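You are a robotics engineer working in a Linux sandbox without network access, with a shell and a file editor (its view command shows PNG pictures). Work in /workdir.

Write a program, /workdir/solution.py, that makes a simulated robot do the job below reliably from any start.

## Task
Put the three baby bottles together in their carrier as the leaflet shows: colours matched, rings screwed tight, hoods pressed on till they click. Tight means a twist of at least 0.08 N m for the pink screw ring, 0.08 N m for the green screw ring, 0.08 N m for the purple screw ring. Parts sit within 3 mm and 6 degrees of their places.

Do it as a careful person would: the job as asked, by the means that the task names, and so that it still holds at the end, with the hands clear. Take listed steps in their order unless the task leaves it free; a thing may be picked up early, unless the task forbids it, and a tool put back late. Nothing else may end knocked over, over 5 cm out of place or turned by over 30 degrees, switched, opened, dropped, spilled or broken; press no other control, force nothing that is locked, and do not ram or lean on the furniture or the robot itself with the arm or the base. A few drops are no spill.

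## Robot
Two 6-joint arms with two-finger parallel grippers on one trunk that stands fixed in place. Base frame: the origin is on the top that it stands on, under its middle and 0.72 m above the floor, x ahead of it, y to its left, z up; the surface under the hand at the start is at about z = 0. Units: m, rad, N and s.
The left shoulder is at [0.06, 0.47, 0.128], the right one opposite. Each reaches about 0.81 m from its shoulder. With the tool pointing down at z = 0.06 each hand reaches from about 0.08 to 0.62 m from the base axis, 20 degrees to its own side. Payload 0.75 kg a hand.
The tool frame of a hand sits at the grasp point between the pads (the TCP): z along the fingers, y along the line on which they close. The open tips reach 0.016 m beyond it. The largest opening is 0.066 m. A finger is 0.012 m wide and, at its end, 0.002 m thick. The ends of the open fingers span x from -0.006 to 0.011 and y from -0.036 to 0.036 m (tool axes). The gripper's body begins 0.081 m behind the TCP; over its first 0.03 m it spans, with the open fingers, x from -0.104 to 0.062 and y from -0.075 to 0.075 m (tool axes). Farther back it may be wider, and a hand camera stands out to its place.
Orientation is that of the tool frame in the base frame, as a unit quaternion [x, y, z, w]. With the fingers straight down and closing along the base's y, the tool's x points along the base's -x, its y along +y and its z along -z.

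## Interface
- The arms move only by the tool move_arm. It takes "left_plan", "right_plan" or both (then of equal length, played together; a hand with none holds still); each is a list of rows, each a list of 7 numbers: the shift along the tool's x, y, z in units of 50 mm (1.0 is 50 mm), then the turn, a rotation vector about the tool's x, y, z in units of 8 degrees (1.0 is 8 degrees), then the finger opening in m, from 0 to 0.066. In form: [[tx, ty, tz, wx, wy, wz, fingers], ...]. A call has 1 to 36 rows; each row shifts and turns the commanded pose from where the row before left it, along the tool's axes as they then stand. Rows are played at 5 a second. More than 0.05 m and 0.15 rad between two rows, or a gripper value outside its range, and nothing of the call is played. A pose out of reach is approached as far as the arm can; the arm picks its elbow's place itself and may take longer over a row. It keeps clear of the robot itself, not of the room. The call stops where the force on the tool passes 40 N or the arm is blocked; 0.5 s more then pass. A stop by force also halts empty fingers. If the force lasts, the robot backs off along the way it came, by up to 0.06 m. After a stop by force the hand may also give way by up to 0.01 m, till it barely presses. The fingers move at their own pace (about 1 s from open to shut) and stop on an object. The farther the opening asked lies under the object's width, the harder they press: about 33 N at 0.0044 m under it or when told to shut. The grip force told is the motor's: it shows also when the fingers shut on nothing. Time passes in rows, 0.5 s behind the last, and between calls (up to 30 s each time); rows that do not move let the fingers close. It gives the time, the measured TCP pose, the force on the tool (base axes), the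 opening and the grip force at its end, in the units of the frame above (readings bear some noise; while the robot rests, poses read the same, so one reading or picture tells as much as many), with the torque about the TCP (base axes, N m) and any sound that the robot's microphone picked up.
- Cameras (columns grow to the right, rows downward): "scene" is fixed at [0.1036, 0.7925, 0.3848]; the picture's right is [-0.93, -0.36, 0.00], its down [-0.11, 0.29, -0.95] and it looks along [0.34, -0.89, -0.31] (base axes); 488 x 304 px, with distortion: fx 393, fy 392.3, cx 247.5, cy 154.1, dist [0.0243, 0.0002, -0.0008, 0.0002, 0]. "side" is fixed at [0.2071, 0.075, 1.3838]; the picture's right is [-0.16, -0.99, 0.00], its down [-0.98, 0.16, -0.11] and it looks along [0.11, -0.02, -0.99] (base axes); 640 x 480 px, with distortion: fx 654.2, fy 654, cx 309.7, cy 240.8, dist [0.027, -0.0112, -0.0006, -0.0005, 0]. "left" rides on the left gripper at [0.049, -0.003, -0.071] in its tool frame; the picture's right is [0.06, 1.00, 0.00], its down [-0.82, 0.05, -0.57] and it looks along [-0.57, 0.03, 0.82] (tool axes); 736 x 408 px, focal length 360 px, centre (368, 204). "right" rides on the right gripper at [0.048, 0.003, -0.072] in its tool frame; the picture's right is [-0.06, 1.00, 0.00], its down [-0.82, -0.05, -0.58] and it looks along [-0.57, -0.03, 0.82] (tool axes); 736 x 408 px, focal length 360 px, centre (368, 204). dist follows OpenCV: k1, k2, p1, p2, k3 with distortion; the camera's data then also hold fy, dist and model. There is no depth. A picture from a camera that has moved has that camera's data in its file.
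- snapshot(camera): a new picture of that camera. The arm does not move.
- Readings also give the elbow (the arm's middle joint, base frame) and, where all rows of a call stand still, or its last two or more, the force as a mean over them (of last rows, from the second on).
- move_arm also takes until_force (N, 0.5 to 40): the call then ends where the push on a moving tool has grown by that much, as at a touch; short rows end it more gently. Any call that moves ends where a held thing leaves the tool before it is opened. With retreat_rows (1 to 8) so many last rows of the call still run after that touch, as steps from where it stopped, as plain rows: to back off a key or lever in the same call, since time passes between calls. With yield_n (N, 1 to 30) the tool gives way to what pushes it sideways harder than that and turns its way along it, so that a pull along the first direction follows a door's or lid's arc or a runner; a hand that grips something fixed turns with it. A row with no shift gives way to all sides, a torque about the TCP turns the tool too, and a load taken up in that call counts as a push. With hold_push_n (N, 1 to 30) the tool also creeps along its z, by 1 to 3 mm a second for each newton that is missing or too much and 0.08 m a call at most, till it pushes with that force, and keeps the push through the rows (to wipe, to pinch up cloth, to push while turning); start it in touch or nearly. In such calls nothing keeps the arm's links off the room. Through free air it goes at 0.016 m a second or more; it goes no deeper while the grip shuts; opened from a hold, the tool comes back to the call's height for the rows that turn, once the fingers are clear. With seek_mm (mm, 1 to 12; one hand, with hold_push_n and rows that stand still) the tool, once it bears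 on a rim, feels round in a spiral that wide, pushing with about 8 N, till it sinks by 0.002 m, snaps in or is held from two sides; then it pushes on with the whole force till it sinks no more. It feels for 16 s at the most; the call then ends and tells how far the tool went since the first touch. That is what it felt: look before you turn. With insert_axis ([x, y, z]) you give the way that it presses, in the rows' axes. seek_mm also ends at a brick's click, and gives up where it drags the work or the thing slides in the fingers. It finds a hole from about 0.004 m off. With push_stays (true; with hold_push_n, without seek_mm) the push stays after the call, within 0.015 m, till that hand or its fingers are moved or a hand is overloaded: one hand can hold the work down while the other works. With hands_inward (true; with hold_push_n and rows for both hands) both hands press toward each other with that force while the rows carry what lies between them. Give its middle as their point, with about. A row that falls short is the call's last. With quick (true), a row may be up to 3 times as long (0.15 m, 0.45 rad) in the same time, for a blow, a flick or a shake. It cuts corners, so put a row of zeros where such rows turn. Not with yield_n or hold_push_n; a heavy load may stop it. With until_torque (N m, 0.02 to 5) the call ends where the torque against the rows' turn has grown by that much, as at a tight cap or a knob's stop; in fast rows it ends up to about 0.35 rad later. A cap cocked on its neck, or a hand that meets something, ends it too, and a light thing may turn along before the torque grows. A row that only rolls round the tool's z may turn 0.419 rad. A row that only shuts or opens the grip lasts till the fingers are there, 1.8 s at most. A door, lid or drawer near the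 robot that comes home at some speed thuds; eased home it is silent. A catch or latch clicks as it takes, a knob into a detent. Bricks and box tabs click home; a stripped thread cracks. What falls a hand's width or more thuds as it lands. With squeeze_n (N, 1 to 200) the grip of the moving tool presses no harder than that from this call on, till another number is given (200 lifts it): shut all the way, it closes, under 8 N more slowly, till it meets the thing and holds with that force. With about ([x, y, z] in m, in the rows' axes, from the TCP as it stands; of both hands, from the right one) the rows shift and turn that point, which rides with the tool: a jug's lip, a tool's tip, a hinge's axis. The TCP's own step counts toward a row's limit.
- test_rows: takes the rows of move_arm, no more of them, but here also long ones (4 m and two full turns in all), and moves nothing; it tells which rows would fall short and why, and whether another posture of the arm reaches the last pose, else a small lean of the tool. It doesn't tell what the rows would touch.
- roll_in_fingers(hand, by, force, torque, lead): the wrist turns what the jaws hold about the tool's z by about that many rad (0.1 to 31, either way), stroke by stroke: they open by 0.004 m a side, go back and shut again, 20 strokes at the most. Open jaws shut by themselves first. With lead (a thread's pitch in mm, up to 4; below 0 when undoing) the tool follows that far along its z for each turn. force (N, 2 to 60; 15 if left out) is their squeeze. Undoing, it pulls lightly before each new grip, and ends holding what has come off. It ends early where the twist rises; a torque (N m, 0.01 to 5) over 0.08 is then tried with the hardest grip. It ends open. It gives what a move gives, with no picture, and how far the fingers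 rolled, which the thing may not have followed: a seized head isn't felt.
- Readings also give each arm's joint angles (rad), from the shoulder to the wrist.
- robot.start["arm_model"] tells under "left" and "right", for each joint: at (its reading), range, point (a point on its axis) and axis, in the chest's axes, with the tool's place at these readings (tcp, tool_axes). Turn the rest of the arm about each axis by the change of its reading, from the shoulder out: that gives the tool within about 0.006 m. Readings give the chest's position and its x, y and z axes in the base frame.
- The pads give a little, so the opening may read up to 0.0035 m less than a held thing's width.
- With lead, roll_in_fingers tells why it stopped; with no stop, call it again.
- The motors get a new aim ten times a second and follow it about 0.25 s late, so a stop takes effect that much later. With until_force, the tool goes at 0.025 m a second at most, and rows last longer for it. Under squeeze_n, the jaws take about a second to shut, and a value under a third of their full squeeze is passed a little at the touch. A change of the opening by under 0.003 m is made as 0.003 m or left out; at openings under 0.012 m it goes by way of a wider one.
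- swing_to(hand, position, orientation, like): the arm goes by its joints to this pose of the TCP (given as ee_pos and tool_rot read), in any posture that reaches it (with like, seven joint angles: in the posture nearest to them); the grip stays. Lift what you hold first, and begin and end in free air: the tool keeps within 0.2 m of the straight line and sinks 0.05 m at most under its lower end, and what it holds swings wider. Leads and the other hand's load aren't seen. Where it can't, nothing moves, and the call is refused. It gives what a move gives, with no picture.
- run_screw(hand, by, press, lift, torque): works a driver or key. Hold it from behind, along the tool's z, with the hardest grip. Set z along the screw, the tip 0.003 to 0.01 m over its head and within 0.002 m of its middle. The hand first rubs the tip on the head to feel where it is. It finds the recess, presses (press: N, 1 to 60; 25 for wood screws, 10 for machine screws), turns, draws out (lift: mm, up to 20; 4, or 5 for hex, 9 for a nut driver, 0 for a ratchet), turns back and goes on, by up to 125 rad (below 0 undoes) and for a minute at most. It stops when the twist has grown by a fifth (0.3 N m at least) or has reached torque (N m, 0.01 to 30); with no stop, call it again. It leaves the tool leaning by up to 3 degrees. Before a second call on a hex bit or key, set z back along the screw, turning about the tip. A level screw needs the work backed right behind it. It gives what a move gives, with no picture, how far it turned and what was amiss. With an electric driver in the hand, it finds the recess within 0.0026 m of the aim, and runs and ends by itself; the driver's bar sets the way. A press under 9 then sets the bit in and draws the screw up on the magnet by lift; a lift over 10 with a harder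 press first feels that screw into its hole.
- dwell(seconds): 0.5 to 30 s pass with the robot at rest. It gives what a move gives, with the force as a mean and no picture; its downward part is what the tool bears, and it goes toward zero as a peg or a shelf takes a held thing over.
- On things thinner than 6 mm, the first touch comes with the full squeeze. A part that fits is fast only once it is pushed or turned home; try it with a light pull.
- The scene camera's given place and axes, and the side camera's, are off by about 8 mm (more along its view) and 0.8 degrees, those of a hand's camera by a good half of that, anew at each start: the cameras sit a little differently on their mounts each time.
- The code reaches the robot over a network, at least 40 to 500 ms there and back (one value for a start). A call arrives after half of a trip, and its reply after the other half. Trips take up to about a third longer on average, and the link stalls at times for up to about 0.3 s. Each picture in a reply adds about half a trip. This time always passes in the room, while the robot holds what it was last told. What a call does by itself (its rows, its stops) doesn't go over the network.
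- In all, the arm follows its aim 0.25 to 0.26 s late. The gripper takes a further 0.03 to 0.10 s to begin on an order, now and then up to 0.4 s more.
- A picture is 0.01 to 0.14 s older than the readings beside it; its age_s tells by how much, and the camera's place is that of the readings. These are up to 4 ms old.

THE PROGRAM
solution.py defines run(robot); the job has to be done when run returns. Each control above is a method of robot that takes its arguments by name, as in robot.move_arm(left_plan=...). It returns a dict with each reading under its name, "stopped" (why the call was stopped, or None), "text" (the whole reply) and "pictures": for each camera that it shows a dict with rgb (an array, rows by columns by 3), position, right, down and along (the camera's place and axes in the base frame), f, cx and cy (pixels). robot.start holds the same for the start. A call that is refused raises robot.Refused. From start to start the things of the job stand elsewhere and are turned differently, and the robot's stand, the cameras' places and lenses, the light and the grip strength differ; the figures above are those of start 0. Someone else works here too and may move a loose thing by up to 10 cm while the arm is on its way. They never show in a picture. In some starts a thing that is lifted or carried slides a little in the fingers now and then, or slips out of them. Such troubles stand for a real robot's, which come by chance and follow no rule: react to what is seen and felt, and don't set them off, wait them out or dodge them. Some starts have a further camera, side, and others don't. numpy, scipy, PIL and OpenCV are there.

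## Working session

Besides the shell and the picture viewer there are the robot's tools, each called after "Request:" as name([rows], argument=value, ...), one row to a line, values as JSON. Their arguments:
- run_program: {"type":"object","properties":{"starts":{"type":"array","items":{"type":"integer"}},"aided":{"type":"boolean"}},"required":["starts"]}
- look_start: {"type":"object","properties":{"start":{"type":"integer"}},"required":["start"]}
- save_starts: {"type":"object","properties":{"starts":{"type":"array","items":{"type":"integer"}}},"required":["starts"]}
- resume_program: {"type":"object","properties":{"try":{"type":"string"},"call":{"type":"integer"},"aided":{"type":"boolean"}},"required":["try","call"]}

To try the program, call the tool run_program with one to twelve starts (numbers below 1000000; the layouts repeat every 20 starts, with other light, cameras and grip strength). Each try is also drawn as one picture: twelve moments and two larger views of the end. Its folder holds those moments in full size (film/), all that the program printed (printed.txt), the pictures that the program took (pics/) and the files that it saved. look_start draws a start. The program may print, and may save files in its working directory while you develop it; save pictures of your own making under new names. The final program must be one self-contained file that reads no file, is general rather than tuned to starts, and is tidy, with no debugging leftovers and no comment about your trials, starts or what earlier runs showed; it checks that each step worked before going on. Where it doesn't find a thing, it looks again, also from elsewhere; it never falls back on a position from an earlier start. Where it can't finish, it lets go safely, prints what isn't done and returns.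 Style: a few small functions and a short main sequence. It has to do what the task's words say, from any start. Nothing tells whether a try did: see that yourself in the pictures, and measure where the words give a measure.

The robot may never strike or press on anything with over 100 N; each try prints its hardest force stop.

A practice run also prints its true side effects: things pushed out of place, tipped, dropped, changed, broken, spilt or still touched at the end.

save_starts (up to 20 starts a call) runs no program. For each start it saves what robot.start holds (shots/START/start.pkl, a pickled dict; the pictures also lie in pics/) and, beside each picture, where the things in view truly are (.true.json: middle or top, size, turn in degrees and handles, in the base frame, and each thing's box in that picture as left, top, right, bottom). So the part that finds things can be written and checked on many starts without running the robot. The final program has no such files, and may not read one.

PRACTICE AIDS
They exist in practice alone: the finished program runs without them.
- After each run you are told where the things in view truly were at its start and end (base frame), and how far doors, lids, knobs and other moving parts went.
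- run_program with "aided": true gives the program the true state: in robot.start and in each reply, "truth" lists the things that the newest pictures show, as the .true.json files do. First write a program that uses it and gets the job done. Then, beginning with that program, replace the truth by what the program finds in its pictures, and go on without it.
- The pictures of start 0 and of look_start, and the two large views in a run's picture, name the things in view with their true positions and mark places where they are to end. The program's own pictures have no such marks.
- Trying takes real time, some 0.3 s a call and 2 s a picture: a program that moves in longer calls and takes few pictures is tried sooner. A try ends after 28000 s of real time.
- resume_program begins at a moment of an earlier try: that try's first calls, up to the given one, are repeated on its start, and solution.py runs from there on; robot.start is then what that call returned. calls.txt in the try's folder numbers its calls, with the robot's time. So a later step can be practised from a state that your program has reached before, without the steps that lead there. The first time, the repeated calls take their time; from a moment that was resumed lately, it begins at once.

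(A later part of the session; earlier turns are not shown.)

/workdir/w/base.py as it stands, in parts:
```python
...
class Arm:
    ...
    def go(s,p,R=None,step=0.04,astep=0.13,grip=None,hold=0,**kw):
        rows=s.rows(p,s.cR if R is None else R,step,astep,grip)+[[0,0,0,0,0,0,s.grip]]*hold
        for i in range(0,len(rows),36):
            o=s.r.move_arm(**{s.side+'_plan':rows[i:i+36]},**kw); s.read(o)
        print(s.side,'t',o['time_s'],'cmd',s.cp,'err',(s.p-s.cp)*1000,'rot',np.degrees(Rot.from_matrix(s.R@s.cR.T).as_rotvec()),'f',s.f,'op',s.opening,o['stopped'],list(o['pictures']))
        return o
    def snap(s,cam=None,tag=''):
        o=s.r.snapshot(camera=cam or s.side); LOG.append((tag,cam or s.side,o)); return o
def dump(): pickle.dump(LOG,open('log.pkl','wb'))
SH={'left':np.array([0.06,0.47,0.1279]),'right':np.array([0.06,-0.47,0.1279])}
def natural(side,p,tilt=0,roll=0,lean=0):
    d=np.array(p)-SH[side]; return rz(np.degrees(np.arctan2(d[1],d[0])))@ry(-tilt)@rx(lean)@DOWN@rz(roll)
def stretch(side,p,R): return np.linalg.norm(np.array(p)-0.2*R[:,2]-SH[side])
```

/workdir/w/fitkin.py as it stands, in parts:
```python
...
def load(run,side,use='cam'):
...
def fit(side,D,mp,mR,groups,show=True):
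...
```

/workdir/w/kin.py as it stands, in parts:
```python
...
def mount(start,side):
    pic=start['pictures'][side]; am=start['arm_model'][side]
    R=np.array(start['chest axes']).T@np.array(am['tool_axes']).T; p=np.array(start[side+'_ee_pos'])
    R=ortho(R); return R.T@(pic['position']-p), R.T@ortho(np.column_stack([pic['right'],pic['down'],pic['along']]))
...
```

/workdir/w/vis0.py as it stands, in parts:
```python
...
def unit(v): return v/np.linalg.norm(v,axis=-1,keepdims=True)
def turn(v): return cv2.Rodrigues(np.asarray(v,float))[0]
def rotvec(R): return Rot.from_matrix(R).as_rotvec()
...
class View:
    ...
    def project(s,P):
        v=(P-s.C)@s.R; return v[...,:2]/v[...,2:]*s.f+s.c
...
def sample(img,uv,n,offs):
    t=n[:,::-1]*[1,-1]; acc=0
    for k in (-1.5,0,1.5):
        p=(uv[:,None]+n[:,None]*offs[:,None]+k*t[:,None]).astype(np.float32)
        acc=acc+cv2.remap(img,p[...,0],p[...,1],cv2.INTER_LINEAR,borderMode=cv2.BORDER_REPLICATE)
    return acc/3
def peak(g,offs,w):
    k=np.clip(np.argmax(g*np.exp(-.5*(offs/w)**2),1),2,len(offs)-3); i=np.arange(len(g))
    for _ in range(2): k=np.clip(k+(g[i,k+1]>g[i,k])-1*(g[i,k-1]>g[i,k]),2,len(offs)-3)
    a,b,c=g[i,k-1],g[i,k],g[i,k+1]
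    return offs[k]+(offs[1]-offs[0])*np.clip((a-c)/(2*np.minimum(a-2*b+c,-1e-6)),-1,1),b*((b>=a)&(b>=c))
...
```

```bash
cd /workdir
cat > w/t.py <<'E'
import sys; sys.path.insert(0,'/workdir/w')
from fitkin import *
res={}
for k in (0,1,2):
  for side in ('left','right'):
    D,mp,mR=load(f'runs/003_start{k}',side)
    P,E=fit(side,D,mp,mR,['off','mp','mR','base'],k>0); res[k,side]=(mp+P['mp'],turn(P['mR'])@mR)
    fit(side,D,mp,mR,['off','mp','mR','base','sag'],False)
pickle.dump(res,open('w/mounts.pkl','wb'))
log=pickle.load(open('runs/003_start0/log.pkl','rb'))
ims=np.array([o['pictures'][c]['rgb'] for t,c,o in log if t=='cal' and c=='left'])
a=np.percentile(ims,80,axis=0)
g=[o['pictures'][c]['rgb'] for t,c,o in log if t=='grip' and c=='right']
M=np.vstack([cv2.resize(a,None,fx=2,fy=2),np.hstack([g[1],g[3]]),np.hstack([g[5],g[6]])])
cv2.imwrite('w/a.png',(255*(M/255)**.7).astype(np.uint8)[...,::-1])
E
python3 w/t.py; grep -o 'op [0-9.]*' runs/003_start0/printed.txt | sed -n '2,10p;52,60p' | tr '\n' ' '
```

```text
left 40 ['base'] px 0.20 mm [1.4 0.6 1.1] deg [0.13 0.29 0.1 ]
left 40 ['base', 'sag'] px 0.19 mm [1.5 0.6 1.1] deg [0.12 0.31 0.1 ]
right 40 ['base'] px 0.19 mm [1.5 0.6 0.9] deg [0.13 0.31 0.07]
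right 40 ['base', 'sag'] px 0.19 mm [1.5 0.6 1. ] deg [0.13 0.31 0.07]
left 40 ['base'] px 0.17 mm [1.  0.5 0.6] deg [0.09 0.21 0.07]
     {'off': [-0.58, -0.13, -0.18, 1.68, -0.12, -1.52], 'mp': [0.78, 2.41, -2.33], 'mR': [-0.09, -0.3, -1.53], 'base': [-0.76, -0.61, 1.22, 2.79, 7.67]}
left 40 ['base', 'sag'] px 0.16 mm [1.1 0.5 0.6] deg [0.09 0.22 0.07]
right 40 ['base'] px 0.19 mm [1.4 0.5 0.8] deg [0.11 0.28 0.06]
     {'off': [-0.8, 0.39, -0.43, 2.48, 1.68, 0.5], 'mp': [-6.19, -0.33, 3.18], 'mR': [0.01, -0.11, 0.5], 'base': [4.0, -2.95, 0.7, 6.33, 2.92]}
right 40 ['base', 'sag'] px 0.19 mm [1.4 0.6 0.8] deg [0.11 0.27 0.06]
left 40 ['base'] px 0.22 mm [1.5 0.5 0.8] deg [0.09 0.28 0.08]
     {'off': [-1.28, 0.58, -0.34, 4.24, -1.65, -0.45], 'mp': [-1.38, -3.32, -4.1], 'mR': [0.3, 0.22, -0.44], 'base': [-6.4, -4.78, 0.43, 2.22, -3.37]}
left 40 ['base', 'sag'] px 0.21 mm [1.5 0.6 0.8] deg [0.11 0.27 0.08]
right 40 ['base'] px 0.19 mm [1.3 0.9 1. ] deg [0.15 0.27 0.09]
     {'off': [0.48, 0.66, -0.42, -1.1, -1.84, -0.08], 'mp': [1.25, -1.22, -9.19], 'mR': [0.24, -0.38, -0.08], 'base': [-7.51, -0.06, 1.71, -2.54, -1.61]}
right 40 ['base', 'sag'] px 0.18 mm [1.3 0.9 1.1] deg [0.15 0.26 0.09]
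op 0.066 op 0.0499 op 0.04 op 0.03 op 0.0199 op 0.012 op 0.0 op 0.03 op 0.066 op 0.066 op 0.0499 op 0.04 op 0.03 op 0.0199 op 0.012 op 0.0 op 0.03 op 0.066 
```

View /workdir/w/a.png

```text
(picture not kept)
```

```bash
cd /workdir; ls w runs; cat > w/fing.py <<'E'
import sys,pickle; sys.path.insert(0,'/workdir/w')
from kin import *
mounts=pickle.load(open('/workdir/w/mounts.pkl','rb'))
OP=[.066,.0499,.04,.03,.0199,.012,0,.03,.066]
# points: outer-edge far end, outer tip, inner tip(+x), inner tip(-x), pad edge far end;  y is beyond opening/2
G=np.array([[.016,.03,-.03],[.008,.002,.016],[.008,0,.016],[-.003,0,.016],[-.011,.002,-.035]])
def pts(G,op,sg,seg,t):
    P=G[seg]*(1-t[:,None])+G[seg+1]*t[:,None]; return np.column_stack([P[:,0],sg*(P[:,1]+op/2),P[:,2]])
seg=np.r_[[0]*20,[2]*8,[3]*30]; t=np.r_[np.linspace(0,.93,20),np.linspace(.15,.85,8),np.linspace(.05,1,30)]
V=[]
for (k,side),(mp,mR) in mounts.items():
    log=pickle.load(open(f'/workdir/runs/003_start{k}/log.pkl','rb'))
    g=[o['pictures'][c] for tg,c,o in log if tg=='grip' and c==side]
    a=np.percentile([o['pictures'][c]['rgb'] for tg,c,o in log if tg=='cal' and c==side],80,axis=0).astype(np.uint8)
    for pic,op in list(zip(g,OP))[:5]+[(dict(g[0],rgb=a),.066)]*3:
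        v=View(pic); v.op=op; v.key=list(mounts).index((k,side)); V.append(v)
M=[list(m) for m in mounts.values()]; M0=[m[0].copy() for m in M]
def look(v,G,w):
    O=[]
    for sg in (1,-1):
        P=pts(G,v.op,sg,seg,t); uv=v.project(P); d=unit(v.project(pts(G,v.op,sg,seg,t+.01))-uv); n=d[:,::-1]*[1,-1]*-sg
        offs=np.arange(-w-2,w+2.01,.5); p=np.log(sample(v.img,uv,n,offs).mean(2)+5); g=np.maximum(np.roll(p,-1,1)-np.roll(p,1,1),0); g[:,:1]=g[:,-1:]=0
        dd,s=peak(g,offs,w); ok=(s>.12)&(uv[:,0]>3)&(uv[:,0]<732)&(uv[:,1]<404)
        O.append((sg,seg[ok],t[ok],(uv+dd[:,None]*n)[ok],n[ok]))
    return O
for w in (40,30,20,10,5,3,2,2):
    for v in V: v.C,v.R=M[v.key]
    OO=[look(v,G,w) for v in V]
    def un(x):
        g=G.copy(); g[0,:2]+=x[:2]; g[1,:2]+=x[2:4]; g[2,0]+=x[4]; g[2,1]+=x[5]; g[3,:2]+=x[6:8]; g[4,:2]+=x[8:10]; g[1:4,2]+=x[10]; g[3,2]+=x[11]
        return g,[[m[0]+y[:3],turn([0,0,y[3]])@m[1]] if 0 else [turn([0,0,y[3]])@m[0]+y[:3],turn([0,0,y[3]])@m[1]] for m,y in zip(M,x[12:].reshape(-1,4))]
    def res(x):
        g,m=un(x); r=[]
        for v,O in zip(V,OO):
            v.C,v.R=m[v.key]
            for sg,s,tt,uv,n in O: r.append(((v.project(pts(g,v.op,sg,s,tt))-uv)*n).sum(1))
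        for (c,R),(c0,R0) in zip(m,mounts.values()): r.append((R.T@c-R0.T@c0)*(1000 if w<10 else 3000))
        return np.concatenate(r+[x[:12]*300])
    r=least_squares(res,np.zeros(12+24),loss='cauchy',f_scale=w/5,x_scale=.001); G,M=un(r.x); print(w,len(r.fun),np.median(abs(r.fun)))
print(G*1000)
for (c,R),(c0,R0) in zip(M,mounts.values()): print(c*1000,(R.T@c-R0.T@c0)*1000,np.degrees(rotvec(R)))
ims=[]
for v in V[1:24:4]:
    v.C,v.R=M[v.key]; im=v.rgb.copy()
    for sg in (1,-1):
        for p in v.project(pts(G,v.op,sg,seg,t)): cv2.circle(im,tuple(np.round(p).astype(int)),1,(255,255,0),-1)
    ims.append(im)
cv2.imwrite('/workdir/w/a.png',np.vstack([np.hstack(ims[i:i+2]) for i in (0,2)])[...,::-1])
pickle.dump(dict(zip(mounts,M)),open('/workdir/w/mounts2.pkl','wb'))
E
time python3 w/fing.py
```

```text
runs:
002_start0
003_start0
003_start1
003_start2

w:
a.png
base.py
e1.py
e2.py
fitkin.py
geo.py
kin.py
mont.py
mounts.pkl
pnp.py
scene0.png
scene1.png
side0.png
side1.png
side2.png
side3.png
t.py
truth.py
vis0.py
40 5417 0.32053303493612306
30 5517 0.2385499949376768
20 5502 0.183555623573119
10 5477 0.16015042665296997
5 5451 0.15608794986791905
3 5446 0.150393577540478
2 5441 0.14541938550340633
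2 5441 0.14703554213945538
[[ 17.3136  22.2868 -30.    ]
 [  8.1769   2.1869  15.8182]
 [  6.61     0.0619  15.8182]
 [ -1.4121  -0.0487  15.5972]
 [-19.8026   5.1238 -35.    ]]
[ 45.613    1.3089 -78.51  ] [1.1166 0.041  0.8201] [-28.0223 -26.2211  83.4356]
[ 46.6369   4.9552 -67.4278] [ 0.0082 -0.0206 -0.1566] [-26.9692 -28.4287  90.4502]
[ 48.2257   0.5865 -74.4185] [ 0.8193  0.0991 -0.4933] [-28.4535 -26.4889  83.2873]
[ 41.3366   1.8771 -68.4128] [-0.0586  0.009   0.2981] [-27.0077 -28.5004  89.9653]
[ 46.0309  -6.0089 -76.429 ] [-1.4829 -0.0692 -0.563 ] [-27.663  -26.4402  83.652 ]
[ 48.7296   1.8608 -80.7611] [-0.092  -0.0389  0.2739] [-26.9335 -29.0317  90.4094]
real	0m8.185s
user	0m10.776s
sys	0m0.820s
```

View /workdir/w/a.png

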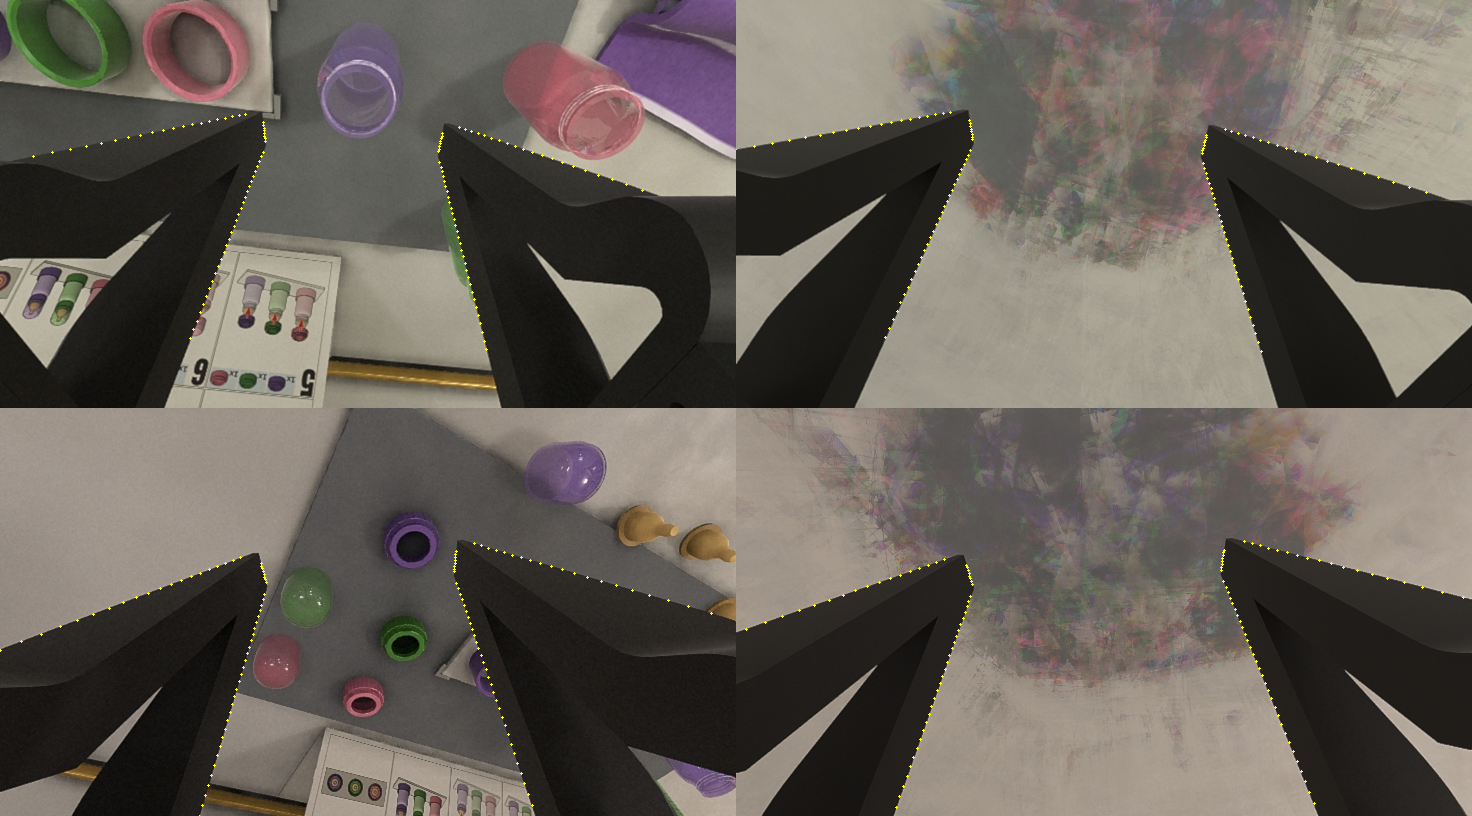

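```bash
cd /workdir
cat > w/t.py <<'E'
import sys,re; sys.path.insert(0,'/workdir/w')
from fitkin import *
for run in ('runs/003_start0','runs/003_start1','runs/003_start2'):
  L=[l for l in open(run+'/printed.txt') if ' cmd ' in l]
  D=pickle.load(open(run+'/pnp.pkl','rb'))
  idx=list(range(10,50))+list(range(60,100))
  st=pickle.load(open(f'shots/{run[-1]}/start.pkl','rb'))
  for s in ('left','right'):
    A=[];b=[]
    for d,i in zip(D,idx):
      if d['cam']!=s: continue
      a=[np.array(x.split(),float) for x in re.findall(r'\[([^\]]*)\]',L[i])]
      p=a[0]+a[1]/1000; R=d['R0']@mount(st,s)[1].T
      A.append(np.hstack([R,np.eye(3)])); b.append(d['C0']-p)
    A=np.vstack(A); b=np.concatenate(b); x=np.linalg.lstsq(A,b,rcond=None)[0]; print(s,x*1000,(A@x-b).reshape(-1,3).std(0)*1000)
E
python3 w/t.py
```

```text
left [ 48.8146  -2.8648 -70.5837  -0.5871  -1.1297   0.5461] [0.1802 0.1496 0.1735]
right [ 47.5192   2.8606 -71.6515   0.128    0.1675   0.2241] [0.1589 0.1406 0.1941]
left [ 47.4554  -2.922  -71.4798   0.1379  -0.7314   0.3505] [0.1533 0.1491 0.1646]
right [ 47.478    2.811  -71.6296  -0.0197   0.1874   0.1492] [0.1252 0.1756 0.1385]
left [ 47.5424  -2.8197 -71.7286   0.4477   0.7935   0.2451] [0.1606 0.1396 0.1975]
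right [ 47.525    2.7471 -71.7485  -0.0845   0.0229   0.0891] [0.1383 0.1474 0.1852]
```

```bash
cd /workdir; cat > w/rec.py <<'E'
import pickle as _pk, builtins as _b
class _Rec:
    def __init__(s,robot):
        s._r=robot; s.Refused=robot.Refused; s.start=robot.start; s._f=open('rec.pkl','wb'); s._put('start',{},robot.start); s.n=0
    def _put(s,name,kw,o):
        o=dict(o); o['pictures']={c:{k:v for k,v in p.items() if k!='rgb'} for c,p in o.get('pictures',{}).items()}
        _pk.dump((name,kw,o),s._f); s._f.flush()
    def __getattr__(s,name):
        fn=getattr(s._r,name)
        def call(**kw):
            o=fn(**kw); s.n+=1; s._put(name,kw,o); return o
        return call
_LOGF=open('log.txt','w')
def print(*a,**k): _b.print(*a,file=_LOGF,flush=True,**k)
E
cat > w/ld.py <<'E'
import pickle,glob,numpy as np
from PIL import Image
def load(run):
    out=[]; f=open(run+'/rec.pkl','rb'); files=sorted(glob.glob(run+'/pics/*.png'),key=lambda p:int(p.split('/')[-1].split('_')[0]))
    files=[p for p in files if '/000_' not in p]; k=0
    while True:
        try: name,kw,o=pickle.load(f)
        except EOFError: return out
        for c,p in o['pictures'].items():
            if name=='start': p['file']=f'{run}/pics/000_{c}.png'
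            else: p['file']=files[k]; k+=1
        out.append((name,kw,o))
def rgb(p): return dict(p,rgb=np.array(Image.open(p['file']).convert('RGB')))
E
cat > w/e3.py <<'E'
def run(robot):
    robot=_Rec(robot)
    L=Arm(robot,'left'); R=Arm(robot,'right')
    R.go([0.25,-0.35,0.26],natural('right',[0.25,-0.35,0.26]))
    def views(A,c,spec):
        d=np.array([*c,0])-SH[A.side]*[1,1,0]; d/=np.linalg.norm(d)
        P=[(np.array([*c,z])-d*back,natural(A.side,[*c,0],tilt)) for back,z,tilt in spec]
        A.go([*P[0][0][:2],0.2],P[0][1])
        for p,r in P: A.go(p,r,hold=4); A.snap()
        A.go([*A.cp[:2],0.2])
    low=[(0,.1,0),(0,.07,15),(.03,.06,35),(.04,.05,50),(.02,.045,55)]
    views(L,(.29,.102),low); views(L,(.175,.008),low)
    views(L,(.378,.329),[(0,.17,0),(0,.15,20),(.05,.14,35),(.07,.11,45),(.08,.08,50)])
    L.go([.3,.25,.26],natural('left',[.3,.25,.26]))
    views(R,(.298,-.266),[(0,.1,0),(0,.07,15),(.03,.06,35),(.05,.05,50),(.04,.045,55)])
    views(R,(.389,-.331),[(0,.12,0),(0,.09,15),(.04,.08,35),(.06,.06,50),(.05,.045,55)])
    rng=np.random.default_rng(0)
    for k in range(14):
        p=np.array([.35,-.1,.17])+rng.uniform(-.04,.04,3); R.go(p,natural('right',p,rng.uniform(0,30),rng.uniform(-20,20),rng.uniform(-9,9)),hold=0)
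        R.go(p); R.go(p,hold=3)
    o=robot.test_rows(right_plan=[[0,0,-1,0,0,0,.066],[-2,0,0,0,0,0,.066],[-2,0,0,0,0,0,.066]]); print(o['text'])
    for r in (.54,.55,.56,.565,.57,.575,.58,.585,.59):
        p=SH['right']*[1,1,0]+r*np.array([.577,.817,0])+[0,0,.115]; R.go(p,natural('right',p),hold=2); print(stretch('right',p,R.cR),R.q)
E
cat w/base.py w/rec.py w/e3.py > solution.py
```

```text
(no output)
```

Request:
run_program(starts=[0])

```text
start 0: the program ran to its end; ended at 126 s after 114 calls; force stops 0; side effects: none; picture: runs/004_start0/film.png
truly, at the start (base frame, m): pink baby bottle middle [0.378, 0.329, 0.06], turned 96.0 degrees; air valve middle [0.29, 0.102, 0.021], turned -95.0 degrees; rubber teat middle [0.188, -0.073, 0.025], turned 162.0 degrees; green baby bottle middle [0.508, 0.31, 0.06], turned -66.0 degrees; air valve middle [0.134, 0.166, 0.013], turned -31.0 degrees; rubber teat middle [0.175, 0.008, 0.021], turned -76.0 degrees; purple baby bottle middle [0.381, 0.196, 0.06], turned 102.0 degrees; air valve middle [0.22, 0.273, 0.021], turned -133.0 degrees; rubber teat middle [0.221, 0.103, 0.029], turned 169.0 degrees; pink screw ring middle [0.5, -0.215, 0.02], turned -94.0 degrees; pink bottle hood middle [0.479, -0.33, 0.031], turned -77.0 degrees; green screw ring middle [0.4, -0.215, 0.02], turned -92.0 degrees; green bottle hood middle [0.389, -0.331, 0.031], turned -48.0 degrees; purple screw ring middle [0.298, -0.266, 0.02], turned -25.0 degrees; purple bottle hood middle [0.189, -0.183, 0.028], turned -33.0 degrees; bottle carrier middle [0.385, -0.01, 0.026], turned -90.0 degrees
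truly, at the end (base frame, m): pink baby bottle middle [0.378, 0.329, 0.06], turned 96.0 degrees; air valve middle [0.29, 0.102, 0.021], turned -95.0 degrees; rubber teat middle [0.188, -0.073, 0.025], turned 162.0 degrees; green baby bottle middle [0.508, 0.31, 0.06], turned -66.0 degrees; air valve middle [0.134, 0.166, 0.013], turned -31.0 degrees; rubber teat middle [0.175, 0.008, 0.021], turned -76.0 degrees; purple baby bottle middle [0.381, 0.196, 0.06], turned 102.0 degrees; air valve middle [0.22, 0.273, 0.021], turned -133.0 degrees; rubber teat middle [0.221, 0.103, 0.029], turned 169.0 degrees; pink screw ring middle [0.5, -0.215, 0.02], turned -94.0 degrees; pink bottle hood middle [0.479, -0.33, 0.031], turned -77.0 degrees; green screw ring middle [0.4, -0.215, 0.02], turned -92.0 degrees; green bottle hood middle [0.389, -0.331, 0.031], turned -48.0 degrees; purple screw ring middle [0.298, -0.266, 0.02], turned -25.0 degrees; purple bottle hood middle [0.189, -0.183, 0.028], turned -33.0 degrees; bottle carrier middle [0.385, -0.01, 0.026], turned -90.0 degrees
```

```bash
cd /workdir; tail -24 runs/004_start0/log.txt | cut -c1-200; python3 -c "
from PIL import Image
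import glob
F=sorted(glob.glob('runs/004_start0/pics/*.png'))[4:]
M=Image.new('RGB',(5*300,5*290))
for k,f in enumerate(F): M.paste(Image.open(f).crop((215,0,515,290)),((k%5)*300,(k//5)*290))
M.save('w/a.png')"
```

```text
right t 113.9 cmd [ 0.3452 -0.0636  0.17  ] err [ 19.9698  10.1328 -14.8917] rot [-3.5015  7.1523 -0.3262] f [10.7 12.5  2.6] op 0.066 None []
right t 115.2 cmd [ 0.3452 -0.0636  0.17  ] err [ 19.8698  10.0328 -14.7917] rot [-3.5015  7.1523 -0.3262] f [ 9.4 12.   2.1] op 0.066 None []
right t 116.2 cmd [ 0.3859 -0.1032  0.1906] err [ 21.5845  11.0964 -21.6183] rot [-3.6422  8.1427 -0.2447] f [ 1.7  2.8 -4.3] op 0.066 None []
right t 116.9 cmd [ 0.3859 -0.1032  0.1906] err [ 21.6845  10.7964 -21.4183] rot [-3.6422  8.1427 -0.2447] f [ 1.9  1.8 -4.4] op 0.066 None []
right t 118.3 cmd [ 0.3859 -0.1032  0.1906] err [ 21.9845  10.7964 -21.1183] rot [-3.6059  8.0243 -0.1516] f [ 1.3  1.8 -4.6] op 0.066 None []
right hand would fall short: row 2, 3 (row 2: the arm is stretched; short by 0.056 m and 0.0 rad; no clear posture reaches the last pose from here)
right t 119.9 cmd [ 0.3716 -0.0288  0.115 ] err [ 15.02   6.02 -10.8 ] rot [-2.7615  6.5778  0.005 ] f [-10.9 -15.3  -3.8] op 0.066 None []
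0.5716015209916783 [ 0.918  0.953  0.     0.454  0.065  1.841 -0.026]
right t 121.0 cmd [ 0.3774 -0.0206  0.115 ] err [ 12.05   1.85 -12.6 ] rot [-2.6104  6.7848  0.005 ] f [1.6 2.7 0.5] op 0.066 None []
0.5810618340589924 [ 0.918  1.035  0.     0.3    0.068  1.915 -0.019]
right t 121.7 cmd [ 0.3831 -0.0125  0.115 ] err [  5.88  -6.32 -14.6 ] rot [-2.7649  6.8336  0.005 ] f [3.6 5.5 1.1] op 0.066 None []
0.5905400027093847 [ 0.918  1.035  0.     0.307  0.068  1.911 -0.019]
right t 122.5 cmd [ 0.386  -0.0084  0.115 ] err [  3.595 -10.105 -12.   ] rot [-2.5566  6.6802  0.1068] f [-5.1 -7.1  0.6] op 0.066 None []
0.5952855164120826 [ 0.918  1.047  0.     0.271  0.07   1.93  -0.019]
right t 123.2 cmd [ 0.3889 -0.0043  0.115 ] err [  0.71 -14.19 -11.9 ] rot [-2.5566  6.6802  0.1068] f [-4.4 -7.3  0.2] op 0.066 None []
0.6000351808019259 [ 0.918  1.047  0.     0.271  0.07   1.93  -0.019]
right t 124.0 cmd [ 0.3918 -0.0002  0.115 ] err [ -2.075 -17.875 -12.8  ] rot [-2.5566  6.6802  0.1068] f [-3.9 -5.7 -0.1] op 0.066 None []
0.6047888980875888 [ 0.918  1.058  0.     0.255  0.07   1.937 -0.019]
right t 124.8 cmd [0.3947 0.0039 0.115 ] err [ -4.76 -21.66 -12.6 ] rot [-2.5566  6.6802  0.1068] f [-3.4 -3.9  1.8] op 0.066 None []
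0.6095465734461969 [ 0.918  1.066  0.     0.236  0.07   1.944 -0.019]
right t 125.7 cmd [0.3975 0.0079 0.115 ] err [ -7.645 -25.745 -13.   ] rot [-2.5566  6.6802  0.1068] f [-1.2 -2.   2.7] op 0.066 None []
0.6143081149146574 [ 0.918  1.073  0.     0.223  0.07   1.951 -0.019]
right t 126.4 cmd [0.4004 0.012  0.115 ] err [-10.43 -29.73 -13.  ] rot [-2.5566  6.6802  0.1068] f [-1.5 -1.6  2.2] op 0.066 None []
0.6190734332855836 [ 0.918  1.073  0.     0.223  0.07   1.951 -0.019]
```

View /workdir/w/a.png

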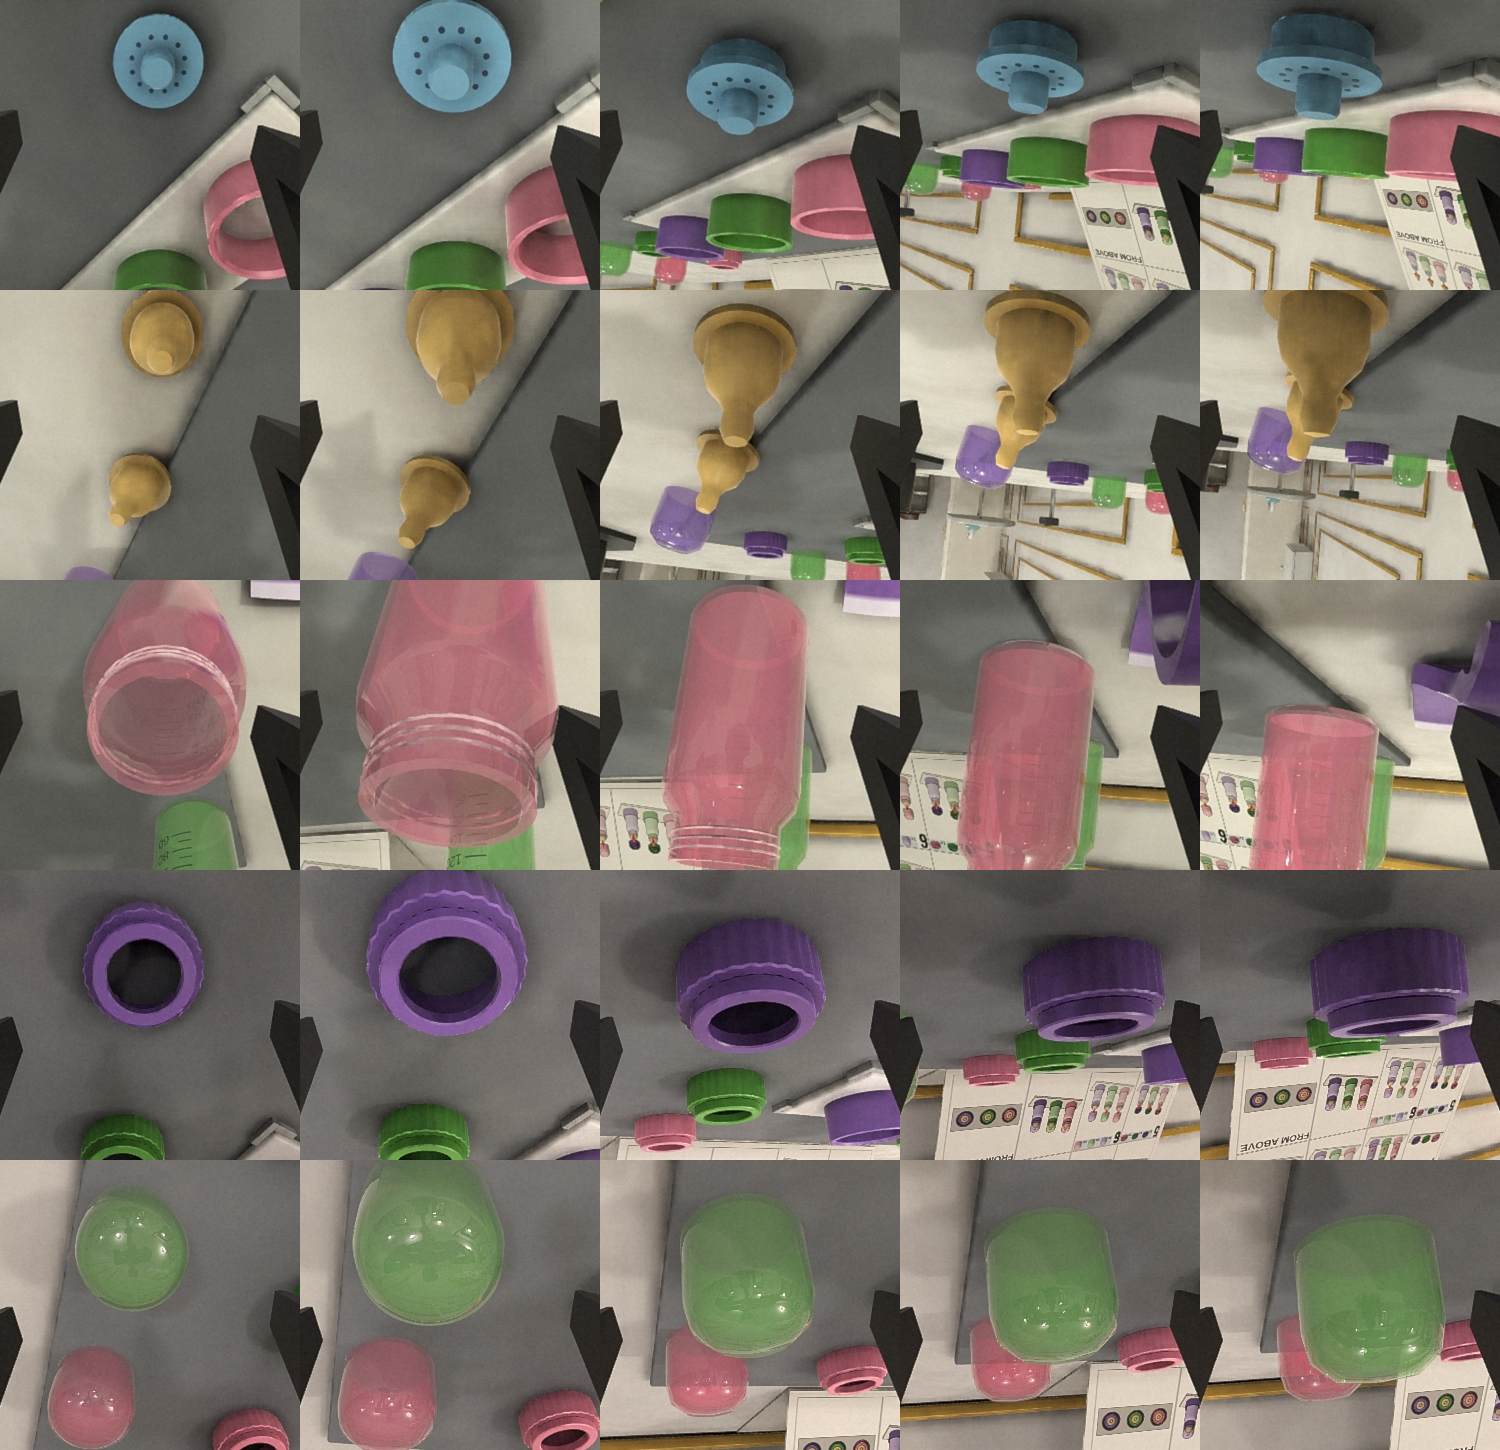

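```bash
cd /workdir; awk '{print NR": "$0}' runs/004_start0/log.txt | sed -n '28,46p' | cut -c1-150; cat > w/t.py <<'E'
import sys; sys.path.insert(0,'/workdir/w')
from kin import *
from ld import *
for k,(n,kw,o) in enumerate(load('runs/004_start0')):
    if n=='move_arm' and not o['text'].startswith('time_s') : print(k,o['text'].split('time_s')[0][:300])
    elif n=='move_arm':
        ex=[l for l in o['text'].split('\n') if not l.startswith(('left_','right_','chest','time_s')) and 'allow a turn' not in l]
        if ex: print(k,ex)
print(o.keys())
E
python3 w/t.py
```

```text
28: right t 54.3 cmd [ 0.26   -0.2985  0.05  ] err [1.3628 3.2396 3.1   ] rot [ 0.7769 -0.2704  0.3916] f [-0.5  1.6  4.5] op 0.066 None []
29: right t 56.0 cmd [ 0.2676 -0.292   0.045 ] err [2.7703 1.4317 3.4   ] rot [ 1.0675 -0.2995 -0.5768] f [ 3.2 -1.1  5.1] op 0.066 None []
30: right t 58.1 cmd [ 0.2676 -0.292   0.2   ] err [-3.0297 -1.3683 -7.    ] rot [ 0.2501  0.2694 -0.1912] f [-0.7  1.9 -3.8] op 0.066 None []
31: right t 60.3 cmd [ 0.389 -0.331  0.2  ] err [-5.4  1.6 -1.9] rot [0.899  0.1821 0.8854] f [-6.4 -3.  -2.5] op 0.066 None []
32: right t 62.2 cmd [ 0.389 -0.331  0.12 ] err [-1.7  2.4  2.5] rot [ 0.9896 -0.2673  0.5253] f [ 0.6 -0.2  2.6] op 0.066 None []
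33: right t 64.3 cmd [ 0.389 -0.331  0.09 ] err [-2.9  3.  -3.1] rot [0.7416 0.7256 0.4775] f [ 7.6  2.7 -1.9] op 0.066 None []
34: right t 66.3 cmd [ 0.3522 -0.3466  0.08  ] err [-1.6536  3.0673 -1.3   ] rot [0.8233 0.7376 0.1398] f [ 5.7  5.  -0.1] op 0.066 None []
35: right t 67.3 cmd [ 0.3337 -0.3544  0.06  ] err [9.6696 4.351  8.9   ] rot [-2.1794  7.3717 -0.3869] f [ 6.3  2.3 -1. ] op 0.066 None []
36: right t 69.2 cmd [ 0.3429 -0.3505  0.045 ] err [ 7.558   7.2592 10.6   ] rot [-2.068   6.2628  0.1373] f [-0.6  2.   5.6] op 0.066 None []
37: right t 71.4 cmd [ 0.3429 -0.3505  0.2   ] err [21.058  10.2592 -1.8   ] rot [-2.7214  7.4388 -0.0661] f [ 0.3  2.4 -5.6] op 0.066 None []
38: right t 73.6 cmd [ 0.361  -0.1184  0.1333] err [16.2431  3.5171 -5.5779] rot [-2.6394  6.1974 -0.0988] f [-9.1 -8.8 -2.4] op 0.066 None []
39: right t 74.3 cmd [ 0.361  -0.1184  0.1333] err [16.6431  4.3171 -5.0779] rot [-2.6755  6.3055 -0.0922] f [-8.5 -9.3 -2.3] op 0.066 None []
40: right t 75.7 cmd [ 0.361  -0.1184  0.1333] err [16.6431  4.4171 -4.9779] rot [-2.6755  6.3055 -0.0922] f [-7.7 -9.  -2.2] op 0.066 None []
41: right t 77.3 cmd [ 0.3585 -0.0816  0.1735] err [ 22.3691   8.4403 -13.99  ] rot [-3.2287  7.7676 -0.1346] f [8.8 9.9 1.9] op 0.066 None []
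42: right t 78.0 cmd [ 0.3585 -0.0816  0.1735] err [ 23.1691   7.7403 -13.39  ] rot [-3.3301  7.3774 -0.2133] f [8.1 9.2 0.7] op 0.066 None []
43: right t 79.4 cmd [ 0.3585 -0.0816  0.1735] err [ 22.9691   7.7403 -13.49  ] rot [-3.3301  7.3774 -0.2133] f [7.9 8.6 1. ] op 0.066 None []
44: right t 80.7 cmd [ 0.3786 -0.1373  0.1884] err [21.1077  8.3132 -6.1724] rot [-2.4597  6.6102  0.122 ] f [-10.   -9.2  -4.3] op 0.066 None []
45: right t 81.5 cmd [ 0.3786 -0.1373  0.1884] err [20.6077  8.6132 -5.9724] rot [-2.6604  6.9144  0.0176] f [-10.8  -8.4  -4.5] op 0.066 None []
46: right t 82.8 cmd [ 0.3786 -0.1373  0.1884] err [20.7077  8.6132 -5.8724] rot [-2.6604  6.9144  0.0176] f [-9.4 -9.3 -3.4] op 0.066 None []
25 ["left hand out of reach, approached as far as the arm can: row 3 (row 3: the arm can't take that pose from this posture; short by 0.018 m and 0.0 rad)"]
58 ["right hand out of reach, approached as far as the arm can: row 2 (row 2: the arm can't take that pose from this posture; short by 0.004 m and 0.035 rad)"]
107 ['right hand out of reach, approached as far as the arm can: row 1 (row 1: the arm is stretched; short by 0.006 m and 0.0 rad)']
108 ['right hand out of reach, approached as far as the arm can: row 1 (row 1: the arm is stretched; short by 0.01 m and 0.0 rad)']
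109 ['right hand out of reach, approached as far as the arm can: row 1 (row 1: the arm is stretched; short by 0.004 m and 0.0 rad)']
110 ['right hand out of reach, approached as far as the arm can: row 1 (row 1: the arm is stretched; short by 0.004 m and 0.0 rad)']
111 ['right hand out of reach, approached as far as the arm can: row 1 (row 1: the arm is stretched; short by 0.005 m and 0.0 rad)']
112 ['right hand out of reach, approached as far as the arm can: row 1 (row 1: the arm is stretched; short by 0.005 m and 0.0 rad)']
113 ['right hand out of reach, approached as far as the arm can: row 1 (row 1: the arm is stretched; short by 0.005 m and 0.0 rad)']
114 ['right hand out of reach, approached as far as the arm can: row 1 (row 1: the arm is stretched; short by 0.005 m and 0.0 rad)']
dict_keys(['stopped', 'text', 'time_s', 'left_ee_pos', 'left_tool_rot', 'left_contact_force', 'left_wrist_torque', 'left_opening', 'left_grip_force', 'left_joint angles', 'left_elbow', 'right_ee_pos', 'right_tool_rot', 'right_contact_force', 'right_wrist_torque', 'right_opening', 'right_grip_force', 'right_joint angles', 'right_elbow', 'right hand out of reach, approached as far as the arm can', "right joints allow a turn about the tool's z of", 'chest position', 'chest axes', 'pictures'])
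```

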